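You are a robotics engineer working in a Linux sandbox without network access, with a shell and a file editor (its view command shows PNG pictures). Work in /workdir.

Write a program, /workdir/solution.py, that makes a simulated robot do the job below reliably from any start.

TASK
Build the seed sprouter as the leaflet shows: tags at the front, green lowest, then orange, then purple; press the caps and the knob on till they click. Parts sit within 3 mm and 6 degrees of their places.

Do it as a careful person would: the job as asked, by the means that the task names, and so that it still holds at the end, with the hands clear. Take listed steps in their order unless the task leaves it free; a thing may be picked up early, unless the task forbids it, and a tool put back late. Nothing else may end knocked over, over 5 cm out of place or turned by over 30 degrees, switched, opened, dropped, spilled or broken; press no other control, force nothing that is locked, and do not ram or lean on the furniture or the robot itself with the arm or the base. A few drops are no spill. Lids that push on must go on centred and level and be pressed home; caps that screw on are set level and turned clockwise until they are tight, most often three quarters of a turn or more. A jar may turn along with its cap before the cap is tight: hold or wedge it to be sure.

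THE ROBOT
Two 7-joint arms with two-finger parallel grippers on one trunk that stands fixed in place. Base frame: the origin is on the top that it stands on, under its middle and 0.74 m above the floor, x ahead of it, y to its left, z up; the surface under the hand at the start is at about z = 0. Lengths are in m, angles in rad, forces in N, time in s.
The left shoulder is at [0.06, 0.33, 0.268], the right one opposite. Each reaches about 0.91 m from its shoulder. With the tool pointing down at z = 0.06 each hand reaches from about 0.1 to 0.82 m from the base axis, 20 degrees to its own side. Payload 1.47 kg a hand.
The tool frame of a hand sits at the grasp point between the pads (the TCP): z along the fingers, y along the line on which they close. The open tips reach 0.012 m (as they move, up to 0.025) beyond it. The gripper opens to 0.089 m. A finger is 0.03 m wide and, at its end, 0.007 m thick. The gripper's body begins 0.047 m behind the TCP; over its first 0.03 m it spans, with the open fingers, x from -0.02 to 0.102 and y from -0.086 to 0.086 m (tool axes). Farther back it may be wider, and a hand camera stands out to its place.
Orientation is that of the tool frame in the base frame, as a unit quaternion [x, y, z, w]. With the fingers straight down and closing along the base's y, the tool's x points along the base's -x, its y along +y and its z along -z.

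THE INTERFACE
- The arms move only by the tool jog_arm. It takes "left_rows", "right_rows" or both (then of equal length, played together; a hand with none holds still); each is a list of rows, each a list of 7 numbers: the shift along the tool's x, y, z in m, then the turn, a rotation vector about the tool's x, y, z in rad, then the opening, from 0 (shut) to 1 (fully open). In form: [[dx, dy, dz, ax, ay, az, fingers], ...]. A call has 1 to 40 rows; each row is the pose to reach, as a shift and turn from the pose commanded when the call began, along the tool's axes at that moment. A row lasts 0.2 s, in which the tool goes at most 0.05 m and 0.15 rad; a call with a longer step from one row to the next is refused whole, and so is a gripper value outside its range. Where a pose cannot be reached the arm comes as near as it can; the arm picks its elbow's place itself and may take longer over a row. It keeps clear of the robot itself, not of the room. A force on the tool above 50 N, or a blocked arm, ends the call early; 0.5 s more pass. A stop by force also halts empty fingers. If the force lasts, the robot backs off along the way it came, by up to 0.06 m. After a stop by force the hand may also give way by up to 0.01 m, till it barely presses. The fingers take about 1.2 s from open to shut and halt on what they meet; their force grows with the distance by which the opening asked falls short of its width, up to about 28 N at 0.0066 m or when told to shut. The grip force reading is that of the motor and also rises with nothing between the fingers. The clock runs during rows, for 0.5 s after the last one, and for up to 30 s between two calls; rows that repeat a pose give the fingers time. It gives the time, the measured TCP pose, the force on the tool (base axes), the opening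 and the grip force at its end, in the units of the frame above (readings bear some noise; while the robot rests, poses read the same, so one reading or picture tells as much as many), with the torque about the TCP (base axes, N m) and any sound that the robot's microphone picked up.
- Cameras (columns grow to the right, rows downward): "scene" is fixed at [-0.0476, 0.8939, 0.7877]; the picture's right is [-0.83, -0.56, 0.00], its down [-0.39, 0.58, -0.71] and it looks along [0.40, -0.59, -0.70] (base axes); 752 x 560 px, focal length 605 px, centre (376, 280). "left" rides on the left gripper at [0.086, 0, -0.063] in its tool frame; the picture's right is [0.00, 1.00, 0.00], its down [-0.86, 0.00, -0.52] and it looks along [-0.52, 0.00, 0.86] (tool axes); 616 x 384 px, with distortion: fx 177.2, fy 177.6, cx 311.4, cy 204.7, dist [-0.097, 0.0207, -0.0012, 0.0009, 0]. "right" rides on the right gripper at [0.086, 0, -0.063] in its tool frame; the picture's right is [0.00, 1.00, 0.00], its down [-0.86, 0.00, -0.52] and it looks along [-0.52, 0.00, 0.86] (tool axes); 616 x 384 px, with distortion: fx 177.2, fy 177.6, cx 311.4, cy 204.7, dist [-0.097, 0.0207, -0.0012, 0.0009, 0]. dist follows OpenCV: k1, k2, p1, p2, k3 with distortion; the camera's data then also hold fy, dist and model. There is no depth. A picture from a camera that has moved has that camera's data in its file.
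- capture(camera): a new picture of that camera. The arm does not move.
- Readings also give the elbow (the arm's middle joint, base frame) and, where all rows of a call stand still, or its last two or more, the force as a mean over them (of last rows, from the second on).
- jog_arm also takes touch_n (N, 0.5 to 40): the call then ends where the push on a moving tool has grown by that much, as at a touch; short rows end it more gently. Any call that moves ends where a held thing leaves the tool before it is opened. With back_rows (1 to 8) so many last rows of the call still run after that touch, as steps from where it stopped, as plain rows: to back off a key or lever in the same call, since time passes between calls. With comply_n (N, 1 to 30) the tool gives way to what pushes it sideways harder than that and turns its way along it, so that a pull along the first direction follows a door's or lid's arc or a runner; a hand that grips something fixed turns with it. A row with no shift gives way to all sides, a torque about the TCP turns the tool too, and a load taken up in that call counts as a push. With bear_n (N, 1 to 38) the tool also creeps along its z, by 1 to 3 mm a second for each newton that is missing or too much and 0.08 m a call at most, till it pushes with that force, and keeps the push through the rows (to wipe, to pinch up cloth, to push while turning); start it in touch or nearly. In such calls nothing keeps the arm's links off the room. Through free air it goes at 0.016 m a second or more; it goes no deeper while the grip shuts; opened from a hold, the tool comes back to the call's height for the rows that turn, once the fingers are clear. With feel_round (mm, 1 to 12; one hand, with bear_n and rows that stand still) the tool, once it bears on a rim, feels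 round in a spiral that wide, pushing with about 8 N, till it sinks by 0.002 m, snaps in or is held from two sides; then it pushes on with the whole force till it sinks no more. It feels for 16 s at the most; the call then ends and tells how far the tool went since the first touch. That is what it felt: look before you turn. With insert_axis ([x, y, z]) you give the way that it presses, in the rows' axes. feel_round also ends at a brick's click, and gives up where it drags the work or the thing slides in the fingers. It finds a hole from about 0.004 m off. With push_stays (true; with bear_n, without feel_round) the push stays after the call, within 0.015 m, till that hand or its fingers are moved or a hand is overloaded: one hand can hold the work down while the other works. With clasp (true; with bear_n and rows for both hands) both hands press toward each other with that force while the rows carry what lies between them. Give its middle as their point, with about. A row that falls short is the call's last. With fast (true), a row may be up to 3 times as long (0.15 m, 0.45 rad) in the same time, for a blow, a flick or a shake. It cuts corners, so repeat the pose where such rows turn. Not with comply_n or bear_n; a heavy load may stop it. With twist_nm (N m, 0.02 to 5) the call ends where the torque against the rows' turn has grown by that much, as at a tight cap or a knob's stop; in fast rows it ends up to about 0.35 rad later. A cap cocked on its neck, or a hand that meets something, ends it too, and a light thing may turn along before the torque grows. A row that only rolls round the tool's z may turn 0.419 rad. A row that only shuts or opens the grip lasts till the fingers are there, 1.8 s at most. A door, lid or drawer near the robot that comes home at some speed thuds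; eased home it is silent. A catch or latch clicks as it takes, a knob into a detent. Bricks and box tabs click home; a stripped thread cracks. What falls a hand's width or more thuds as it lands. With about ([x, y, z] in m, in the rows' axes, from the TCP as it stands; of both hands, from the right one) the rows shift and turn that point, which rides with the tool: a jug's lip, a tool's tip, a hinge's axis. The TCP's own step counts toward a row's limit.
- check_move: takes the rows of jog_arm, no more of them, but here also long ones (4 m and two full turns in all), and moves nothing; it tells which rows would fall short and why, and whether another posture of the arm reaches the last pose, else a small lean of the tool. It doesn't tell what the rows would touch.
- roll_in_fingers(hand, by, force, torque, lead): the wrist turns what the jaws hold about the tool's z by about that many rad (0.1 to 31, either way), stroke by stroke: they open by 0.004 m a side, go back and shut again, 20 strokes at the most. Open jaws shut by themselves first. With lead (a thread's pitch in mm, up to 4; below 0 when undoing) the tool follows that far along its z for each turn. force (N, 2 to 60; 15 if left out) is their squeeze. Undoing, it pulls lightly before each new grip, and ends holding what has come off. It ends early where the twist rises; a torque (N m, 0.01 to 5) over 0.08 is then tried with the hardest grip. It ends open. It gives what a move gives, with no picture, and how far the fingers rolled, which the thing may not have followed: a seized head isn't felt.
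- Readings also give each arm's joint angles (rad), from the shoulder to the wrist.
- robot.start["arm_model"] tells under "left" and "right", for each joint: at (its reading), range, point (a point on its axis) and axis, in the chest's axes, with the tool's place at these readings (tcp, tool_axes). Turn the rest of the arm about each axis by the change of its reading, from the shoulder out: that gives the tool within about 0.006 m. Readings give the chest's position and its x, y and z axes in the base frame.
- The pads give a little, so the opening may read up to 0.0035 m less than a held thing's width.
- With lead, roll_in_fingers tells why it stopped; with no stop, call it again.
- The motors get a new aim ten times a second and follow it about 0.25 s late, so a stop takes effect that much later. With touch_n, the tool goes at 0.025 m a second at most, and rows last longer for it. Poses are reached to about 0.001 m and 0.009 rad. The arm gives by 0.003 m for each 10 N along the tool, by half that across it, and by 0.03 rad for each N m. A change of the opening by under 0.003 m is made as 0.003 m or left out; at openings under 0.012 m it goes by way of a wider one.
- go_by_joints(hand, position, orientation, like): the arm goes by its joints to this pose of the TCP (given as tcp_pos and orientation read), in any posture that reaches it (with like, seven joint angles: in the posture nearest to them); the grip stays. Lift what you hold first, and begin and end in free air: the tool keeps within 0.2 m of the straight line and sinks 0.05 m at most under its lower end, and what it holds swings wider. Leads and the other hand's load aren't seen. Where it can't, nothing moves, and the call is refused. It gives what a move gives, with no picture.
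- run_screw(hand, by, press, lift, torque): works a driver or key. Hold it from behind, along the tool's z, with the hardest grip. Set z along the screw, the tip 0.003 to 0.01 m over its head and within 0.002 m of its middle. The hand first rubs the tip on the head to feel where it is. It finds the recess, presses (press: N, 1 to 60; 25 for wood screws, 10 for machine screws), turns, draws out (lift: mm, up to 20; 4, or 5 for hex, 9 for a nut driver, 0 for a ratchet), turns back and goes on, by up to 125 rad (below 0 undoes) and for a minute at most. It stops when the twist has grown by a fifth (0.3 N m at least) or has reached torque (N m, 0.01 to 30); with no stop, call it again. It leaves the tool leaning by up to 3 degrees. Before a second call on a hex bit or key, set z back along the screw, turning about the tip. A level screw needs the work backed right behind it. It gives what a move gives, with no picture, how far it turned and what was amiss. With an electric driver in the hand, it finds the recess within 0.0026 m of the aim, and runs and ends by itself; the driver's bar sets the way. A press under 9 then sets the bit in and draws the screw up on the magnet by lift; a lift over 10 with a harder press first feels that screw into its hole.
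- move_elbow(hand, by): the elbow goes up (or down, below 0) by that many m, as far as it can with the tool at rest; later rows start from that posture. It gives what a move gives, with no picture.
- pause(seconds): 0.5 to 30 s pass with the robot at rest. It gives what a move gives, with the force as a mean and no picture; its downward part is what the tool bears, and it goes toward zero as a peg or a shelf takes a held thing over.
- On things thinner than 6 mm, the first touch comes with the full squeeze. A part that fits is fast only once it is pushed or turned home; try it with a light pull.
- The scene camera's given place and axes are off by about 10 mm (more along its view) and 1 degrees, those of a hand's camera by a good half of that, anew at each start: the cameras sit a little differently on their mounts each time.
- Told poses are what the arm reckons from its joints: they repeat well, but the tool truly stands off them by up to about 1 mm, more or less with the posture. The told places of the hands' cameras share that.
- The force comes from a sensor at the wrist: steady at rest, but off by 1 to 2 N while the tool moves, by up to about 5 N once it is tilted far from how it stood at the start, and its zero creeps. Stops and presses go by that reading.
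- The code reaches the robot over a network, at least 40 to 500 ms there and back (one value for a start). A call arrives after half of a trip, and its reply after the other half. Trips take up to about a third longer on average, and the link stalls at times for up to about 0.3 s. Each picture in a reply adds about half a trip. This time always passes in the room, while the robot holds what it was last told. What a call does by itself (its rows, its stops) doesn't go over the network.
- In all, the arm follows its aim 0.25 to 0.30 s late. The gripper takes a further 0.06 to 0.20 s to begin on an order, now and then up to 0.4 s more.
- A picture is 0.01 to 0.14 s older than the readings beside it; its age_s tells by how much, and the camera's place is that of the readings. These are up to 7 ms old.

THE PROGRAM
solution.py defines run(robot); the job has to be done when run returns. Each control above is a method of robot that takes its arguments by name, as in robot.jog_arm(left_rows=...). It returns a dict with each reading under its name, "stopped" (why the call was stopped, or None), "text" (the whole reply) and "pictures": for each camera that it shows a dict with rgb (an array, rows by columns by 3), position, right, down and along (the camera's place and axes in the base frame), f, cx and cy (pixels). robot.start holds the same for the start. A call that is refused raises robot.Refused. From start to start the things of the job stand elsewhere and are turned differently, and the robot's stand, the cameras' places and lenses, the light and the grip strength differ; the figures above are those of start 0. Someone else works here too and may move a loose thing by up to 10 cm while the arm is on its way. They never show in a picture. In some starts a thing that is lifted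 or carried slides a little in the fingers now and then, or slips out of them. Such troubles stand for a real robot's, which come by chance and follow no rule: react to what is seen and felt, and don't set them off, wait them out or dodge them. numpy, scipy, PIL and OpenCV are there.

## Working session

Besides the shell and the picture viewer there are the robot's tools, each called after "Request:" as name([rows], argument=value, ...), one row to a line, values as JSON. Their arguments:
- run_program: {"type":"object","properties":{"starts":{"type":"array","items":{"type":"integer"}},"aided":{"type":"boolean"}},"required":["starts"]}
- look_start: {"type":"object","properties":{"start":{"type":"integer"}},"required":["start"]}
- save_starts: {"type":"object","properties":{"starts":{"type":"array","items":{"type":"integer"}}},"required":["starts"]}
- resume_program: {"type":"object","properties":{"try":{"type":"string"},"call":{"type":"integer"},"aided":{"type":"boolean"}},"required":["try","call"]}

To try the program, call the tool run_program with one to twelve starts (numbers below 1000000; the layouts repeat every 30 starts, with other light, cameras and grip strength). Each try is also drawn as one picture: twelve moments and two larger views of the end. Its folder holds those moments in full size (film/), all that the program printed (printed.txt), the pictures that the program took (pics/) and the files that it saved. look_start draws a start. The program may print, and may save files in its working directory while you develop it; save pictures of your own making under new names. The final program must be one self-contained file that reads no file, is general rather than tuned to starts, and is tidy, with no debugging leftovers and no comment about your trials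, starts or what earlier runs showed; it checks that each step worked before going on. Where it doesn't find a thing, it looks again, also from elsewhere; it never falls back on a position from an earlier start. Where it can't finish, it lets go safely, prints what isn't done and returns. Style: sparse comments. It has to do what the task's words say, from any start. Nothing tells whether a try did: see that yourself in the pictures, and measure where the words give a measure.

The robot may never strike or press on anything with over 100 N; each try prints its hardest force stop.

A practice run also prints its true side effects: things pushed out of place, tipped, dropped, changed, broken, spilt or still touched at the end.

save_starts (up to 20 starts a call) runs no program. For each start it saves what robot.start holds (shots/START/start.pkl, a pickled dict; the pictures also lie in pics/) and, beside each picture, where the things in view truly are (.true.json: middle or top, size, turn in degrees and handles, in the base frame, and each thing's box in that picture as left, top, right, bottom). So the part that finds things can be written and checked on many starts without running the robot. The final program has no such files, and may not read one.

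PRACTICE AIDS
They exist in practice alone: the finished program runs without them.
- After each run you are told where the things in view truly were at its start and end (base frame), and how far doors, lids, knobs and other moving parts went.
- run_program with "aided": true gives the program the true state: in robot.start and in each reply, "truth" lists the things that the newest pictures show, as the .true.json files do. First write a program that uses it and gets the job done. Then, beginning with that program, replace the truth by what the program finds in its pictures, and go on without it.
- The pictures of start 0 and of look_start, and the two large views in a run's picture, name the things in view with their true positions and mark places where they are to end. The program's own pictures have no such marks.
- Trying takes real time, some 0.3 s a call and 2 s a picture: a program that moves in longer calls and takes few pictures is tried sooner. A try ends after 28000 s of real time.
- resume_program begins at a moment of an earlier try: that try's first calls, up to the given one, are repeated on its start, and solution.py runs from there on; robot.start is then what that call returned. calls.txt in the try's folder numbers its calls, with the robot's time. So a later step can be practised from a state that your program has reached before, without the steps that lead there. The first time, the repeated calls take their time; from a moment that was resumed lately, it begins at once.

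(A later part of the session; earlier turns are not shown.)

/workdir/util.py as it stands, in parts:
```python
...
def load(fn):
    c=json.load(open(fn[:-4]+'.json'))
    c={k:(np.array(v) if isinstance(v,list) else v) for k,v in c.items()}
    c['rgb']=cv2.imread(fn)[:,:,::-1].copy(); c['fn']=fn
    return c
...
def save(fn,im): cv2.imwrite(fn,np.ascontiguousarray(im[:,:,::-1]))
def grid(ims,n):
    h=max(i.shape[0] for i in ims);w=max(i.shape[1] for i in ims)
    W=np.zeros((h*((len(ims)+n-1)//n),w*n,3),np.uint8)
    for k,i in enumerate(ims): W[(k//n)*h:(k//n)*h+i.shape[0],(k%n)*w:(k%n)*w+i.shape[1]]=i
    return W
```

```bash
cd /workdir && cat src/30_arm.py src/40_motion.py dev_survey.py
```

```text
UPPER_ARM = np.array([0.0525, 0, 0.293])
FOREARM = np.array([-0.0775, 0, 0.3425])
WRIST_TO_TCP = np.array([-0.076, 0, 0.2468])
HALF_TURN = np.diag([-1.0, -1.0, 1.0])
LOWEST = np.array([-2.6, -1.9, -1.6, 0.55, -1.9, -0.6, -2.95])
HIGHEST = np.array([2.6, 1.9, 1.6, 3.05, 1.9, 2.6, 2.95])
DOWN = turn(EX * PI)
TIP = 0.025
FULL_OPENING = 0.0888
POLE = Thing(Kind("pole", [box(-150, 90, -80, 70, 0, 120), box(-200, 25, -110, 40, 120, 900)],
                  [], []), np.eye(4))


class Trouble(Exception):
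    """A step did not go as planned."""


class Dropped(Trouble):
    """The fingers no longer hold their part."""


def about_z(a):
    c, s, o = np.cos(a), np.sin(a), np.zeros_like(a)
    return np.stack([c, -s, o, s, c, o, o, o, o + 1], -1).reshape(np.shape(a) + (3, 3))


def about_y(a):
    c, s, o = np.cos(a), np.sin(a), np.zeros_like(a)
    return np.stack([c, o, s, o, o + 1, o, -s, o, c], -1).reshape(np.shape(a) + (3, 3))


def hand_balls(opening):
    """Spheres (x, y, z, radius) that fill the gripper, in the tool frame."""
    w = opening / MM / 2
    half = [(x, w + 3.5, z, 3.5) for x in (-11.5, -4, 4, 11.5) for z in (21.5, 15, 9)]
    half += [(x, w + 6, z, 6) for x in (-9, 0, 9) for z in (3, -5, -13)]
    half += [(x, w + 9, -22, 10) for x in (-8, 8)]
    half += [(0, 22 + w, -38, 16), (0, 40 + 0.65 * w, -56, 18)]
    half += [(x, 26, z, 25) for x in (-15, 15) for z in (-74, -110, -145)]
    balls = half + [(x, -y, z, r) for x, y, z, r in half] + [(60, 0, -98, 12), (88, 0, -72, 20)]
    return np.array(balls) * MM


def moved(T, balls):
    return np.c_[apply(T, balls[:, :3]), balls[:, 3]]


def ball_gap(A, B):
    return (norm(A[:, None, :3] - B[None, :, :3], axis=2) - A[:, None, 3] - B[None, :, 3]).min()


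def line(A, B, step=0.04, swing=0.13):
    v = untwist(inv(A) @ B)
    n = int(max(norm(v[:3]) / step, norm(v[3:]) / swing)) + 1
    return [A @ twist(v * k / n) for k in range(1, n + 1)]


class Arm:
    def __init__(self, robot, side):
        self.robot, self.side = robot, side
        model = robot.start["arm_model"][side]
        self.shoulder = np.add(robot.start["chest position"], model["point"][0])
        self.outward = np.sign(self.shoulder[1])
        self.signs = np.where(np.arange(7) % 2, 1, np.sign(model["axis"][0][2]))
        self.column = np.array([[*self.shoulder[:2], z, 0.062] for z in np.arange(0, 0.3, 0.04)])
        self.mount = np.zeros(6)
        self.held = self.hold = None
        self.read(robot.start)
        self.aim, self.opening = self.pose, self.width

    def read(self, reply):
        self.q = np.array(reply[self.side + "_joint angles"])
        self.pose = self.forward(self.q)[0]
        self.pose[:3, 3] = reply[self.side + "_tcp_pos"]
        self.width = reply[self.side + "_gripper_width"]
        self.force = np.array(reply[self.side + "_wrist_force"])
        if self.held:
            self.held.pose = self.pose @ self.hold

    def forward(self, q):
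        """The tool pose, and spheres around the links from the shoulder out."""
        q = q * self.signs
        upper = about_z(q[0]) @ about_y(q[1]) @ about_z(q[2])
        fore = upper @ about_y(q[3])
        hand = fore @ about_z(q[4]) @ about_y(q[5])
        elbow = self.shoulder + upper @ UPPER_ARM
        wrist = elbow + fore @ FOREARM
        T = shift(*(wrist + hand @ WRIST_TO_TCP))
        T[:3, :3] = hand @ about_z(q[6]) @ HALF_TURN
        balls = [[*(self.shoulder + upper[:, 2] * z), 0.085] for z in (0, 0.1, 0.2)]
        balls += [[*elbow, 0.085]]
        balls += [[*(wrist - fore[:, 2] * z), 0.07] for z in (0.27, 0.18, 0.09, 0)]
        balls += [[*(T[:3, 3] - T[:3, 2] * z), 0.05] for z in (0.26, 0.19)]
        return T, np.array(balls)

    def posture(self, T):
        """The most relaxed joint angles for a tool pose and their cost, or None."""
        q7 = np.linspace(LOWEST[6], HIGHEST[6], 237)
        hand = T[:3, :3] @ HALF_TURN @ about_z(-q7)
        v = (self.shoulder - T[:3, 3]) @ hand + WRIST_TO_TCP
        a, b = norm(UPPER_ARM), norm(FOREARM)
        straight = np.arctan2(*UPPER_ARM[::2]) - np.arctan2(*FOREARM[::2])
        found = []
        with np.errstate(invalid="ignore"):
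            q4 = straight + np.arccos(((v * v).sum(1) - a * a - b * b) / (2 * a * b))
            u = -FOREARM - about_y(-q4) @ UPPER_ARM
            bend = np.arccos(u[:, 2] / np.hypot(v[:, 0], v[:, 2]))
            for way in (1, -1):
                q6 = wrap(np.arctan2(-v[:, 0], v[:, 2]) + way * bend)
                w = np.einsum("nij,nj->ni", about_y(q6), v)
                q5 = wrap(np.arctan2(0, u[:, 0]) - np.arctan2(w[:, 1], w[:, 0]))
                R = hand @ about_y(-q6) @ about_z(-q5) @ about_y(-q4)
                for s in (1, -1):
                    found.append(np.c_[np.arctan2(s * R[:, 1, 2], s * R[:, 0, 2]),
                                       s * np.arccos(R[:, 2, 2]),
                                       np.arctan2(s * R[:, 2, 1], -s * R[:, 2, 0]), q4, q5, q6, q7])
        Q = np.vstack(found)
        # With the upper arm upright, joints 1 and 3 share an axis.
        share = Q[:, 2] * (abs(Q[:, 1]) < 0.06)
        Q[:, 0], Q[:, 2] = wrap(Q[:, 0] + share), Q[:, 2] - share
        Q[:, 1] *= np.cos(share)
        Q = Q[((Q >= LOWEST) & (Q <= HIGHEST)).all(1)]
        if not len(Q):
            return None
        cost = (0.5 * Q[:, 2] ** 2 + 8 * (np.sin(Q[:, 1]) * np.sin(Q[:, 2])) ** 2
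                + 0.15 * Q[:, 4] ** 2 + 2 * np.maximum(abs(Q[:, 6]) - 2.2, 0) ** 2
                + 3 * np.maximum(1.1 - Q[:, 3], 0) ** 2 + 10 * np.maximum(Q[:, 3] - 2.8, 0) ** 2)
        return Q[cost.argmin()] * self.signs, cost.min()

    def hand(self, T, opening=None):
        return moved(T, hand_balls(self.width if opening is None else opening))

    def balls(self, q):
        T, links = self.forward(q)
        return np.vstack([links, self.hand(T)])

    def jog(self, poses, **options):
        """Play tool poses as rows, keeping track of the pose that is commanded."""
        for first in range(0, len(poses), 40):
            part = poses[first:first + 40]
            fingers = min(self.opening / FULL_OPENING, 1.0)
            rows = [untwist(inv(self.aim) @ T).tolist() + [float(fingers)] for T in part]
            reply = self.robot.jog_arm(**{self.side + "_rows": rows}, **options)
            self.read(reply)
            if reply["stopped"]:
                way = [T for A, B in zip([self.aim] + part, part) for T in line(A, B, 0.3 * MM, 0.01)]
                self.aim = min(way, key=lambda T: np.dot(gap(T, self.pose), (1, 0.1)))
            else:
                self.aim = part[-1]
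            error = untwist(inv(self.aim) @ self.pose)
            if norm(self.force) < 3 and not reply["stopped"]:
                astray = norm(error[:3]) > 1.5 * MM or norm(error[3:]) > 0.015
                self.aim = self.aim @ twist(error * (1 if astray else 0.2))
            if self.held and self.opening == 0 and self.width < 1.2 * MM:
                raise Dropped("the %s left the fingers" % self.held.kind.name)
            if reply["stopped"]:
                break
        return reply

    def follow(self, poses):
        reply = self.jog(poses)
        distance, angle = gap(self.pose, poses[-1])
        if reply["stopped"] or distance > 6 * MM or angle > 0.04:
            self.aim = self.pose
            raise Trouble("the %s arm did not arrive (%s)" % (self.side, reply["stopped"]))

    def move(self, *stops, step=0.04):
        self.follow([T for A, B in zip((self.aim,) + stops, stops) for T in line(A, B, step)])

    def feel(self, T, force, step=2 * MM):
        """Go slowly toward T until the push has grown by force."""
        return self.jog(line(self.aim, T, step), touch_n=force)

    def grip(self, opening):
        self.opening = opening
        return self.jog([self.aim])


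def tool_down(x, y, z, camera_side):
    return flat(x, y, z, camera_side) @ DOWN


class Room:
    """What stands on the table, and how the arms get around it."""

    def __init__(self, robot):
        self.robot = robot
        self.arms = [Arm(robot, "left"), Arm(robot, "right")]
        self.things = []

    def other(self, arm):
        return self.arms[arm is self.arms[0]]

    def obstacles(self, *ignored):
        skip = ignored + tuple(arm.held for arm in self.arms)
        return Boxes([t for t in self.things if t not in skip] + [POLE])

    def clearance(self, arm, q, boxes, T=None, opening=None, load=None):
        """Least room around an arm and its load, leaving out the other arm's moving links."""
        reached, links = arm.forward(q)
        T = reached if T is None else T
        hand = arm.hand(T, opening)
        if load is not None:
            hand = np.vstack([hand, np.c_[apply(T, load), np.zeros(len(load))]])
        balls = np.vstack([links[3:], hand])
        room = np.minimum(boxes.distance(balls[:, :3]), balls[:, 2]) - balls[:, 3]
        own = np.vstack([arm.column, links[:3] - [0, 0, 0, 0.02]])
        return min(room.min(), ball_gap(hand, own) - 0.015,
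                   ball_gap(balls, self.other(arm).column) - 0.02)

    def route(self, arm, goal):
        """Joint angles along a clear way to goal, lifted at its ends as far as needed."""
        end = arm.posture(goal)
        if end is None:
            raise Trouble("the %s arm cannot reach that far" % arm.side)
        boxes = self.obstacles()
        load = apply(arm.hold, arm.held.kind.points) if arm.held else None
        rooms = [self.clearance(arm, q, boxes, load=load) for q in (arm.q, end[0])]
        ends = np.array([arm.pose[:3, 3], goal[:3, 3]])

        def clear(q):
            away = norm(arm.forward(q)[0][:3, 3] - ends, axis=1)
            need = min(0.03, *(np.array(rooms) - 4 * MM + 0.12 * away))
            return self.clearance(arm, q, boxes, load=load) >= need

        def above(T, z, pull):
            inward = np.r_[(arm.shoulder - T[:3, 3])[:2], 0]
            inward *= 1 - 0.4 / norm(inward)
            for share in np.linspace(pull, 1, 6):
                found = arm.posture(shift(*inward * share) @ raised(T, max(z - T[2, 3], 0)))
                if found and found[1] < end[1] + 1.5:
                    return [found[0]]
            return []

        lifts = [(z, pull) for pull in (0, 1) for z in (0.14, 0.2, 0.26, 0.32, 0.38)]
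        for lift in [None] + lifts:
            stops = [q for T in (arm.pose, goal) if lift and (lift[1] or T[2, 3] < lift[0])
                     for q in above(T, *lift)]
            stops = [arm.q] + stops + [end[0]]
            way = []
            for a, b in zip(stops, stops[1:]):
                length = gap(arm.forward(a)[0], arm.forward(b)[0])[0]
                n = int(max(abs(b - a).max() / 0.12, length / 0.03)) + 1
                way += list(np.linspace(a, b, n + 1)[1:])
            if all(map(clear, way)):
                return way
        raise Trouble("no clear way for the %s arm" % arm.side)

    def make_way(self, arm, postures):
        """Swing the other arm aside if it stands near these postures of arm."""
        other = self.other(arm)
        swept = np.vstack([arm.balls(q) for q in postures])
        best, choice = ball_gap(swept, other.balls(other.q)[3:]), None
        for bearing in np.array([0, 25, 45, 65, 85]) * DEG * other.outward:
            if best > (0.09 if choice is None else 0.16):
                break
            x, y = other.shoulder[:2] + 0.38 * np.array([np.cos(bearing), np.sin(bearing)])
            roll = np.clip(other.q[6] * other.signs[6], -2, 2)
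            T = tool_down(x, y, 0.34, bearing - roll)
            room = ball_gap(swept, other.balls(other.posture(T)[0])[3:])
            if room > best + 0.01:
                best, choice = room, T
        if choice is not None:
            self.drive(other, self.route(other, choice), choice)

    def drive(self, arm, way, goal):
        stops = [arm.forward(q)[0] for q in way[:-1]] + [goal]
        arm.follow([T for A, B in zip([arm.aim] + stops, stops) for T in line(A, B, 0.045, 0.14)])
        if norm(arm.forward(arm.q)[1][3] - arm.forward(way[-1])[1][3]) > 0.06:
            try:
                arm.read(self.robot.go_by_joints(
                    hand=arm.side, position=goal[:3, 3].tolist(), like=way[-1].tolist(),
                    orientation=Rotation.from_matrix(goal[:3, :3]).as_quat().tolist()))
                arm.aim = arm.pose
            except self.robot.Refused:
                pass

    def travel(self, arm, goal, then=()):
        """Go to goal; then names tool poses that are to follow from there."""
        way = self.route(arm, goal)
        later = [found[0] for found in map(arm.posture, then) if found]
        self.make_way(arm, way[::-2] + later)
        self.drive(arm, way, goal)

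import pickle,time
def run(robot):
    W=Room(robot);out=[]
    def snap(a,pic=None):
        pic=pic or robot.capture(camera=a.side)['pictures'][a.side]
        out.append((a.side,pic,[(b.q,b.pose,b.width) for b in W.arms]))
    for a in W.arms: snap(a,robot.start['pictures'][a.side])
    for a in W.arms: a.move(raised(a.aim,max(0.34-a.aim[2,3],0)))
    for a in W.arms:
        V=[(0.4,0.48,-65),(0.55,0.3,0),(0.24,0.06,30),(0.58,0.06,-160)]
        V=[tool_down(x,y*a.outward,0.33,c*DEG*a.outward) for x,y,c in V]
        V.sort(key=lambda T:-a.posture(T)[0][6]*np.sign(a.q[6]))
        for T in V:
            t=time.time()
            try: W.travel(a,T)
            except Trouble as e: print(e)
            print(a.side,T[:2,3],np.round(a.q,1),np.round(a.q-a.posture(T)[0],1),round(time.time()-t,1),file=open('log.txt','a'))
            snap(a)
    pickle.dump(out,open('survey.pkl','wb'))
```

```bash
cd /workdir && cat util.py meas.py; ls runs runs/008_start0 runs/008_start0/pics shots/0 shots/0/pics
```

```text
import json, numpy as np, cv2, glob
def load(fn):
    c=json.load(open(fn[:-4]+'.json'))
    c={k:(np.array(v) if isinstance(v,list) else v) for k,v in c.items()}
    c['rgb']=cv2.imread(fn)[:,:,::-1].copy(); c['fn']=fn
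    return c
def proj(c,P):
    q=np.asarray(P)-c['position']; z=q@c['along']; x=q@c['right']/z; y=q@c['down']/z
    if 'dist' in c:
        k1,k2,p1,p2,k3=c['dist']; r=x*x+y*y; g=1+k1*r+k2*r*r+k3*r**3
        x,y=x*g+2*p1*x*y+p2*(r+2*x*x), y*g+p1*(r+2*y*y)+2*p2*x*y
    return np.stack([c['cx']+c['f']*x,c['cy']+c.get('fy',c['f'])*y],-1)
def plane(c,o,ex,ey,w,h,res):
    U,V=np.meshgrid((np.arange(w)-w/2)*res,(np.arange(h)-h/2)*res)
    P=np.array(o)+U[...,None]*np.array(ex)+V[...,None]*np.array(ey)
    uv=proj(c,P).astype(np.float32)
    return cv2.remap(c['rgb'],uv[...,0],uv[...,1],cv2.INTER_CUBIC)
def save(fn,im): cv2.imwrite(fn,np.ascontiguousarray(im[:,:,::-1]))
def grid(ims,n):
    h=max(i.shape[0] for i in ims);w=max(i.shape[1] for i in ims)
    W=np.zeros((h*((len(ims)+n-1)//n),w*n,3),np.uint8)
    for k,i in enumerate(ims): W[(k//n)*h:(k//n)*h+i.shape[0],(k%n)*w:(k%n)*w+i.shape[1]]=i
    return W
from util import *
exec(open('src/00_geom.py').read())
from scipy.optimize import least_squares
np.set_printoptions(precision=4,suppress=True,linewidth=160)
fs=sorted(glob.glob('runs/005_start1/pics/*_[lr]*.png'))[2:]
C=[load(f) for f in fs]
def corr(c,x):
    R=np.c_[c['right'],c['down'],c['along']];d=dict(c);d['position']=c['position']+R@x[:3]
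    R=R@Rotation.from_rotvec(x[3:6]).as_matrix();d['right'],d['down'],d['along']=R.T;d['f']=c['f']*(1+x[6]);d['fy']=c['fy']*(1+x[6])
    d['cx']=c['cx']+x[7]*177;d['cy']=c['cy']+x[8]*177;d['dist']=c['dist']+[x[9],0,0,0,0];return d
PALE=np.array([-.3,.3,1]);GREEN=np.array([-1,1,0]);LIGHT=np.ones(3)/3;RED=np.array([.4,-1,0])
def models(D):
    g=type('g',(),D)
    return dict(
     tray=[(slab(58,g.tz,42),PALE),(box(-g.hx,g.hx,-g.hy0,-g.hy1,g.hz0,g.hz1),PALE),(box(-g.sx,g.sx,-g.sy-g.sw,-g.sy+g.sw,g.hz1,g.hz1),-LIGHT)],
     basin=[(slab(g.bo,g.bz,46),GREEN),(slab(72,0,g.bz),GREEN),(slab(g.bi,46,46),None)],
     lid=[(slab(58,g.lz0,g.lz1),GREEN)]+[(apply(turn(EZ*k*PI/2),box(-g.lb,g.lb,y-g.lw,y+g.lw,g.lz1,g.lz1)),-LIGHT) for k in range(4) for y in(g.l1,g.l2)],
     knob=[(cylinder(g.kr,0.5,g.kh),PALE)],
     cap=[(apply(shift(z=.0075)@turn(EY*PI/2),cylinder(g.cr,-g.ch,g.ch)),RED)],
     sieve=[(slab(51,g.vz0,g.vz1),PALE),(cylinder(g.vr,g.vz1,g.vz1,g.vx,g.vy),-LIGHT)],
     rack=[(box(g.rx0,g.rx1,-g.ry,g.ry,g.rz,g.rz),None)]+[(box(-49,49,y-g.dt,y+g.dt,g.rz,28),GREEN) for y in(-40,0,40)]+[(box(g.tx-17,g.tx+17,y-1.5,y+1.5,g.rz,32),c) for y,c in((0,np.array([0,-1,1])),(40,GREEN))])
D=dict(tz=6,hx=20,hy0=83,hy1=73,hz0=6,hz1=16,sx=17.6,sy=78,sw=2.2,bo=64,bz=8,bi=55,lz0=5,lz1=9,lb=22,lw=1.2,l1=30,l2=38,kr=12,kh=22,cr=7.5,ch=12,vz0=3,vz1=6,vr=10,vx=28,vy=28,rx0=-112,rx1=58,ry=52,rz=14,dt=1.5,tx=-87)
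obs=[('tray',[.2949,.245,3.0],[0,1,2,3,4]),('basin',[.393,.078,-PI/2],[5,6,7,9]),('knob',[.255,.1,0],[8,9,10,11]),('cap',[.271,.044,102*DEG],[8,9,10,11]),('lid',[.656,.403,121*DEG],[12,13,14]),('sieve',[.3416,-.0784,-1.868],[15,16,17,18]),('rack',[.393,-.35,-56*DEG],[19,20,21,22]),('tray',[.4873,.2438,-100*DEG],[6,7,5]),('sieve',[.499,-.085,-87*DEG],[15,16,17,18]),('basin',[.393,.078,-PI/2],[16,18])]
cam={'l':np.array([.0013,-.005,.0094,-.0109,-.0124,.0162,0,0,0,0]),'r':np.array([-.0038,.004,-.0064,.0166,-.0051,-.0017,0,0,0,0])}
side=lambda k:'l' if k<15 else 'r'
def samples(c,V):
    q=V-c['position'];z=q@c['along']
    if z.min()<.005: return None
    xy=np.c_[q@c['right']/z,q@c['down']/z].astype(np.float32)
    h=cv2.convexHull(xy,returnPoints=False)[:,0];I=[];J=[];T=[]
    uv=proj(c,V)
    for i,j in zip(h,np.roll(h,-1)):
        n=int(np.clip(norm(uv[i]-uv[j])/4,1,40));I+=[i]*n;J+=[j]*n;T+=list((np.arange(n)+.5)/n)
    return np.array(I),np.array(J),np.array(T)[:,None],xy[h]
def measure(c,P,Tn,col,r):
    uv=proj(c,P);t=proj(c,P+1e-4*Tn)-uv;t/=norm(t,axis=1)[:,None];n=np.c_[t[:,1],-t[:,0]]
    s=np.arange(-r-1,r+1.01,.25);im=cv2.GaussianBlur(c['rgb'].astype(np.float32),(0,0),.6)
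    X=(uv[:,None]+s[None,:,None]*n[:,None]).astype(np.float32)
    p=cv2.remap(im,X[...,0],X[...,1],cv2.INTER_CUBIC);d=p[:,:-4]-p[:,4:];s=s[2:-2]
    g=norm(d,axis=2)/1.7 if col is None else d@col
    k=np.argmax((g*np.exp(-s*s/(2*r*r)))[:,1:-1]*((g[:,1:-1]>=g[:,2:])&(g[:,1:-1]>=g[:,:-2])),1)+1;a=np.arange(len(k))
    off=s[k]+.25*(g[a,k-1]-g[a,k+1])/(2*(g[a,k-1]-2*g[a,k]+g[a,k+1])-1e-6)
    ok=(g[a,k]>7)&(k>1)&(uv>5).all(1)&(uv<[610,378]).all(1)
    return uv+off[:,None]*n,n,ok
if __name__=='__main__':
  c=corr(C[11],cam['l'])
  r=least_squares(lambda x:proj(c,np.r_[x,.022])-[381/1.8+110,(897-594)/1.8],[.25,.1]);obs[2][1][:2]=r.x
  keys=list(D);D0=np.array([D[k] for k in keys],float)
  x=np.r_[cam['l'],cam['r'],np.concatenate([o[1] for o in obs]),D0*MM]
  def un(x): return {'l':x[:10],'r':x[10:20]},x[20:20+3*len(obs)].reshape(-1,3),models(dict(zip(keys,x[20+3*len(obs):]/MM)))
  for it,rad in enumerate((8,6,4,3,2,2,2)):
    cm,ps,M=un(x);E=[]
    for oi,(nm,_,ks) in enumerate(obs):
        T=flat(ps[oi][0],ps[oi][1],0,ps[oi][2])
        for k in ks:
            c=corr(C[k],cm[side(k)]);S=[samples(c,apply(T,V)) for V,_ in M[nm]]
            for pi,(V,col) in enumerate(M[nm]):
                if S[pi] is None: continue
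                V=apply(T,V);I,J,t,_=S[pi];P=V[I]*(1-t)+V[J]*t;Tn=V[J]-V[I];Tn/=norm(Tn,axis=1)[:,None]+1e-12
                u,n,ok=measure(c,P,Tn,col,min(rad,3) if nm=='lid' and pi and it else rad)
                o={'tray':{1:0,2:0,0:1},'basin':{0:1,1:0}}.get(nm,{}).get(pi)
                if o is not None and S[o] is not None:
                    q=P-c['position'];xy=np.c_[q@c['right'],q@c['down']]/(q@c['along'])[:,None]
                    ok&=np.array([cv2.pointPolygonTest(S[o][3],tuple(map(float,a)),True)<-.01 for a in xy])
                E.append((oi,k,pi,I[ok],J[ok],t[ok],u[ok],n[ok]))
    def res(x):
        cm,ps,M=un(x);r=[];cs={k:corr(C[k],cm[side(k)]) for k in range(23)};Ts=[flat(p[0],p[1],0,p[2]) for p in ps]
        for oi,k,pi,I,J,t,u,n in E:
            V=M[obs[oi][0]][pi][0];r.append(((proj(cs[k],apply(Ts[oi],V[I]*(1-t)+V[J]*t))-u)*n).sum(1))
        return np.concatenate(r)
    x0=x.copy();x0[:20]=0;x0[-len(D0):]=D0*MM
    li=[1e-5]*4 if it<5 else [.02,.01,.01,.01]
    sig=np.r_[([.01]*3+[.02]*3+li)*2,[1]*3*len(obs),[.003]*len(D0)]
    for _ in range(3):
        r=res(x);Jm=np.array([(res(x+e)-r)/1e-6 for e in np.eye(len(x))*1e-6]).T
        dx=0*x
        for _ in range(5):
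            w=1/(1+((r+Jm@dx)/(rad/5))**2);H=Jm.T@(Jm*w[:,None])+np.diag(1/sig**2);dx=-np.linalg.solve(H,Jm.T@(w*r)+(x-x0)/sig**2)
        x=x+dx
    if it in(4,6):
      print(it,len(r),np.median(abs(r)));print(x[:10],x[10:20],un(x)[1],sep='\n');print({k:round(v/MM,1) for k,v in zip(keys,x[-len(D0):].tolist())})
  np.save('v/meas.npy',x)
  cm,ps,M=un(x);ims=[]
  for k in(2,3,6,8,13,18,19,20):
    c=corr(C[k],cm[side(k)]);im=cv2.resize(c['rgb'],None,fx=2,fy=2,interpolation=cv2.INTER_CUBIC)
    for oi,kk,pi,I,J,t,u,n in E:
        if kk!=k: continue
        V=M[obs[oi][0]][pi][0];p=ps[oi]
        for a in proj(c,apply(flat(p[0],p[1],0,p[2]),V[I]*(1-t)+V[J]*t)): cv2.circle(im,tuple(int(round(b*2+.5)) for b in a),1,(0,0,255),-1)
    ims.append(im[60:600,350:890])
  save('v/a.png',grid(ims,4))
runs:
002_start1
004_start1
005_start1
006_start1
007_start1
008_start0
009_start15
009_start19
009_start29
009_start4
009_start9

runs/008_start0:
calls.txt
film
film.png
log.txt
pics
printed.txt
solution.py
survey.pkl

runs/008_start0/pics:
000_left.json
000_left.png
000_right.json
000_right.png
000_scene.json
000_scene.png
008_left.json
008_left.png
011_left.json
011_left.png
015_left.json
015_left.png
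018_left.json
018_left.png
022_right.json
022_right.png
025_right.json
025_right.png
027_right.json
027_right.png
031_right.json
031_right.png

shots/0:
pics
start.pkl

shots/0/pics:
000_left.json
000_left.png
000_left.true.json
000_right.json
000_right.png
000_right.true.json
000_scene.json
000_scene.png
000_scene.true.json
```

View /workdir/start0/pics/000_scene.png

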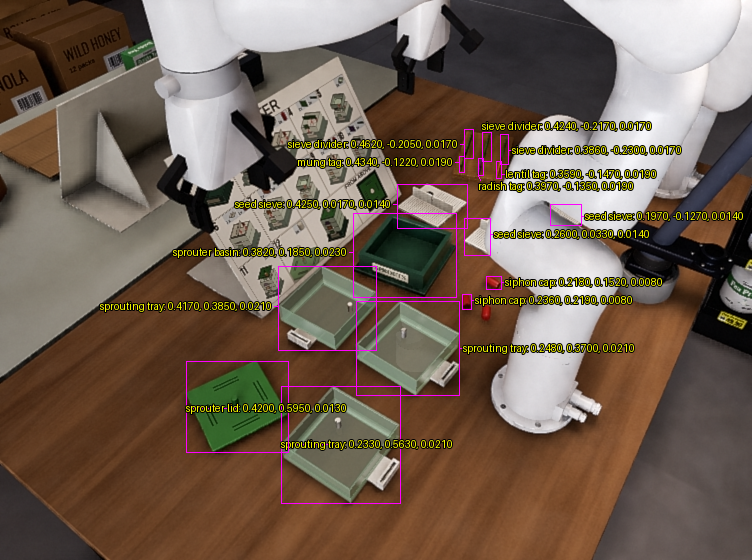

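```bash
cd /workdir && python3 -c "
from util import *
import pickle
S=pickle.load(open('runs/008_start0/survey.pkl','rb'))
save('v/a.png',grid([s[1]['rgb'] for s in S],3))
print(S[0][1].keys())
"; cat shots/0/pics/000_scene.true.json | head -c 2500
```

```text
dict_keys(['position', 'right', 'down', 'along', 'f', 'cx', 'cy', 'fy', 'dist', 'model', 'age_s', 'rgb'])
{"time_s": 0.0, "things": [{"name": "sprouter basin", "centre": [0.382, 0.185, 0.023], "size": [0.144, 0.144, 0.046], "yaw": -173.0, "tilt": 0, "foot_top_z": [0.0, 0.046], "box": [353, 213, 456, 297]}, {"name": "sprouting tray", "centre": [0.248, 0.37, 0.021], "size": [0.116, 0.141, 0.042], "yaw": -93.0, "tilt": 0, "foot_top_z": [0.0, 0.042], "box": [356, 301, 459, 395]}, {"name": "seed sieve", "centre": [0.26, 0.033, 0.014], "size": [0.102, 0.102, 0.028], "yaw": -96.0, "tilt": 0, "foot_top_z": [0.0, 0.028], "box": [464, 218, 490, 255]}, {"name": "sieve divider", "centre": [0.386, -0.23, 0.017], "size": [0.098, 0.003, 0.022], "yaw": -72.0, "tilt": 0, "foot_top_z": [0.006, 0.028], "box": [500, 134, 508, 164]}, {"name": "mung tag", "centre": [0.434, -0.122, 0.019], "size": [0.034, 0.003, 0.026], "yaw": -72.0, "tilt": 0, "foot_top_z": [0.006, 0.032], "box": [459, 156, 464, 172]}, {"name": "sprouting tray", "centre": [0.417, 0.385, 0.021], "size": [0.116, 0.141, 0.042], "yaw": -180.0, "tilt": 0, "foot_top_z": [0.0, 0.042], "box": [278, 266, 376, 350]}, {"name": "seed sieve", "centre": [0.425, 0.017, 0.014], "size": [0.102, 0.102, 0.028], "yaw": -96.0, "tilt": 0, "foot_top_z": [0.0, 0.028], "box": [397, 184, 467, 228]}, {"name": "sieve divider", "centre": [0.424, -0.217, 0.017], "size": [0.098, 0.003, 0.022], "yaw": -72.0, "tilt": 0, "foot_top_z": [0.006, 0.028], "box": [482, 132, 491, 161]}, {"name": "lentil tag",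 "centre": [0.359, -0.147, 0.019], "size": [0.034, 0.003, 0.026], "yaw": -72.0, "tilt": 0, "foot_top_z": [0.006, 0.032], "box": [496, 161, 501, 178]}, {"name": "seed sieve", "centre": [0.197, -0.127, 0.014], "size": [0.102, 0.102, 0.028], "yaw": -104.0, "tilt": 0, "foot_top_z": [0.0, 0.028], "box": [550, 204, 581, 225]}, {"name": "sieve divider", "centre": [0.462, -0.205, 0.017], "size": [0.098, 0.003, 0.022], "yaw": -72.0, "tilt": 0, "foot_top_z": [0.006, 0.028], "box": [464, 129, 473, 158]}, {"name": "radish tag", "centre": [0.397, -0.135, 0.019], "size": [0.034, 0.003, 0.026], "yaw": -72.0, "tilt": 0, "foot_top_z": [0.006, 0.032], "box": [478, 158, 483, 175]}, {"name": "sprouting tray", "centre": [0.233, 0.563, 0.021], "size": [0.116, 0.141, 0.042], "yaw": -90.0, "tilt": 0, "foot_top_z": [0.0, 0.042], "box": [281, 386, 400, 503]}, {"name": "sprouter lid", "centre": [0.42, 0.595, 0.013], "size": [0.116, 0.116, 0.025], "yaw": 66.0, "tilt": 0, "foot_top_z": [0.0, 0.025], "box": [186, 361, 288, 452]}, {"name": "siphon cap", "centre": [0.236, 0.219, 0.0
```

View /workdir/v/a.png

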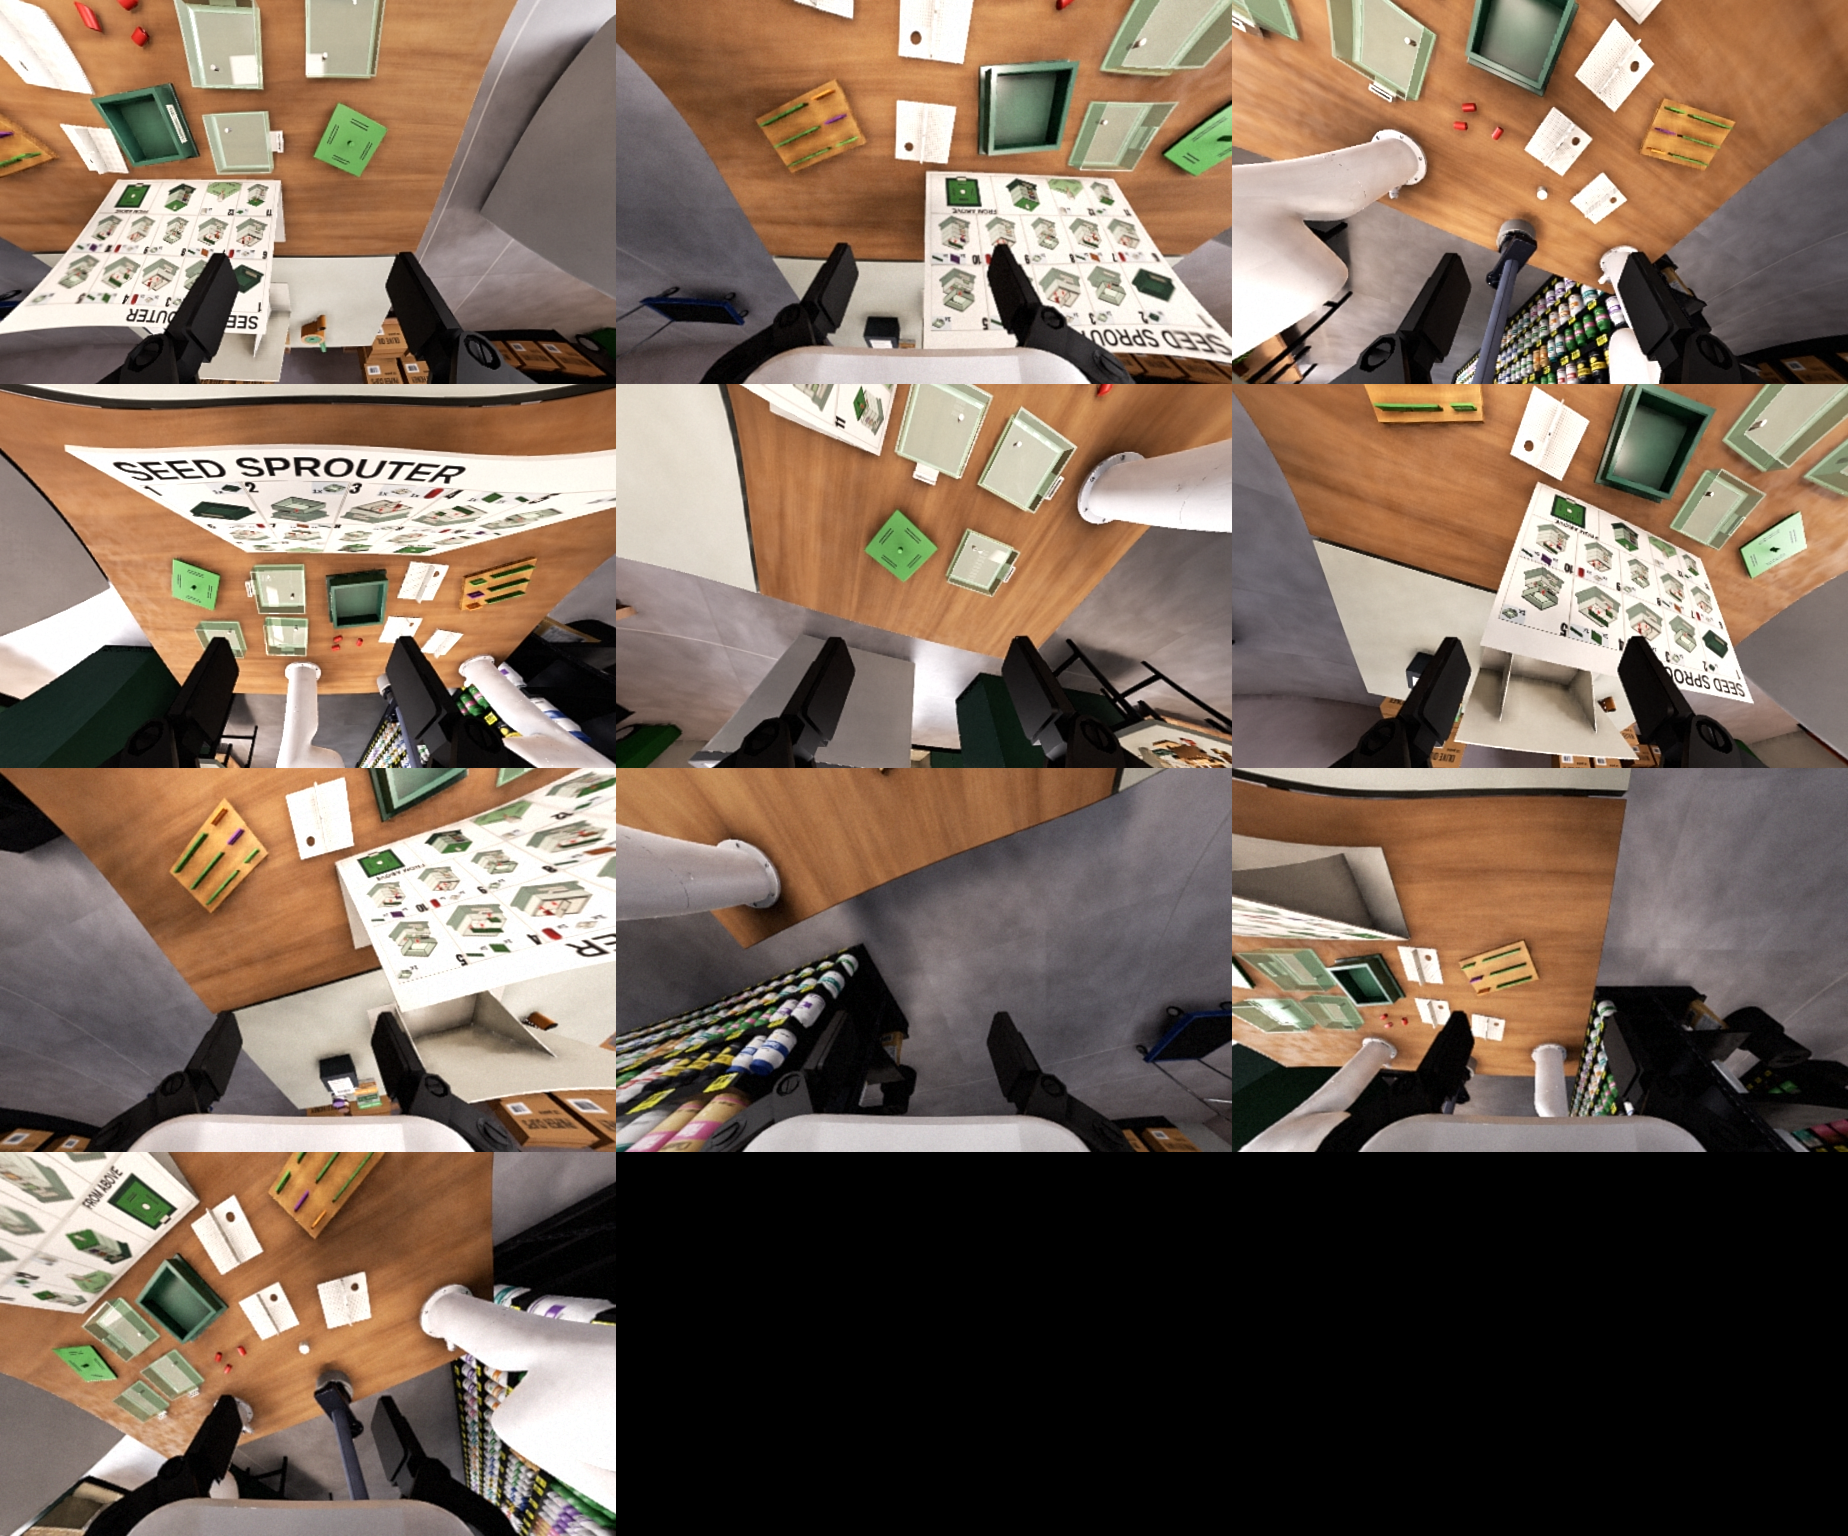

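```bash
cd /workdir && cat > t.py <<'E'
from util import *
import pickle
def ramp(x,a,b): return np.clip((x-a)/(b-a),0,1)
def maps(image):
    r,g,b=np.log(image+8).transpose(2,0,1)
    a,b=g-r,b-r
    wood=ramp(a,-.12,-.22)*ramp(a,-.75,-.6)*ramp(a-b,.1,.22)
    v=image.max(2)/np.median(image[...,0][wood>.5])
    pale=ramp(a,-.22,-.12)*ramp(a,.2,.1)*ramp(b,-.55,-.38)*ramp(v,.7,.9)
    return dict(wood=wood,pale=pale,mint=pale*ramp(a-b,.06,.13),white=pale*ramp(a-b,.17,.1)*ramp(v,.95,1.15),
      green=ramp(a,-.15,.02)*ramp(a-b,.35,.5),teal=ramp(a,-.02,.08)*ramp(a-b,.55,.4)*ramp(a-b,-.02,.06)*ramp(v,1.05,.85),
      red=ramp(a,-.7,-.9)*ramp(b,-.75,-1),purple=ramp(a,-.3,-.45)*ramp(b-a,-.1,.15),orange=ramp(a,-.35,-.45)*ramp(a,-.95,-.8)*ramp(a-b,.62,.8))
col=dict(wood=(90,60,30),mint=(120,255,200),white=(255,255,255),green=(0,200,0),teal=(0,100,255),red=(255,0,0),purple=(255,0,255),orange=(255,160,0))
ims=[]
for s in (0,29,15,19,4,9):
    S=pickle.load(open(glob.glob(f'runs/00[89]_start{s}/survey.pkl')[0],'rb'))
    for k in (1,5):
        im=S[k][1]['rgb'];m=maps(cv2.GaussianBlur(im.astype(np.float32),(0,0),.6))
        o=np.clip(sum(m[c][...,None]*np.array(col[c]) for c in col),0,255).astype(np.uint8)
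        ims.append(o[:300])
save('v/a.png',grid(ims,3));print({k:v for k,v in S[3][1].items() if k!='rgb'})
E
python3 t.py
```

```text
{'position': array([0.6359, 0.302 , 0.3946]), 'right': array([ 0.0064, -1.    ,  0.0022]), 'down': array([-0.8579, -0.0043,  0.5139]), 'along': array([-0.5139, -0.0051, -0.8579]), 'f': 177.2, 'cx': 311.4, 'cy': 204.7, 'fy': 177.6, 'dist': array([-0.097 ,  0.0207, -0.0012,  0.0009,  0.    ]), 'model': 'radial', 'age_s': 0.047}
```

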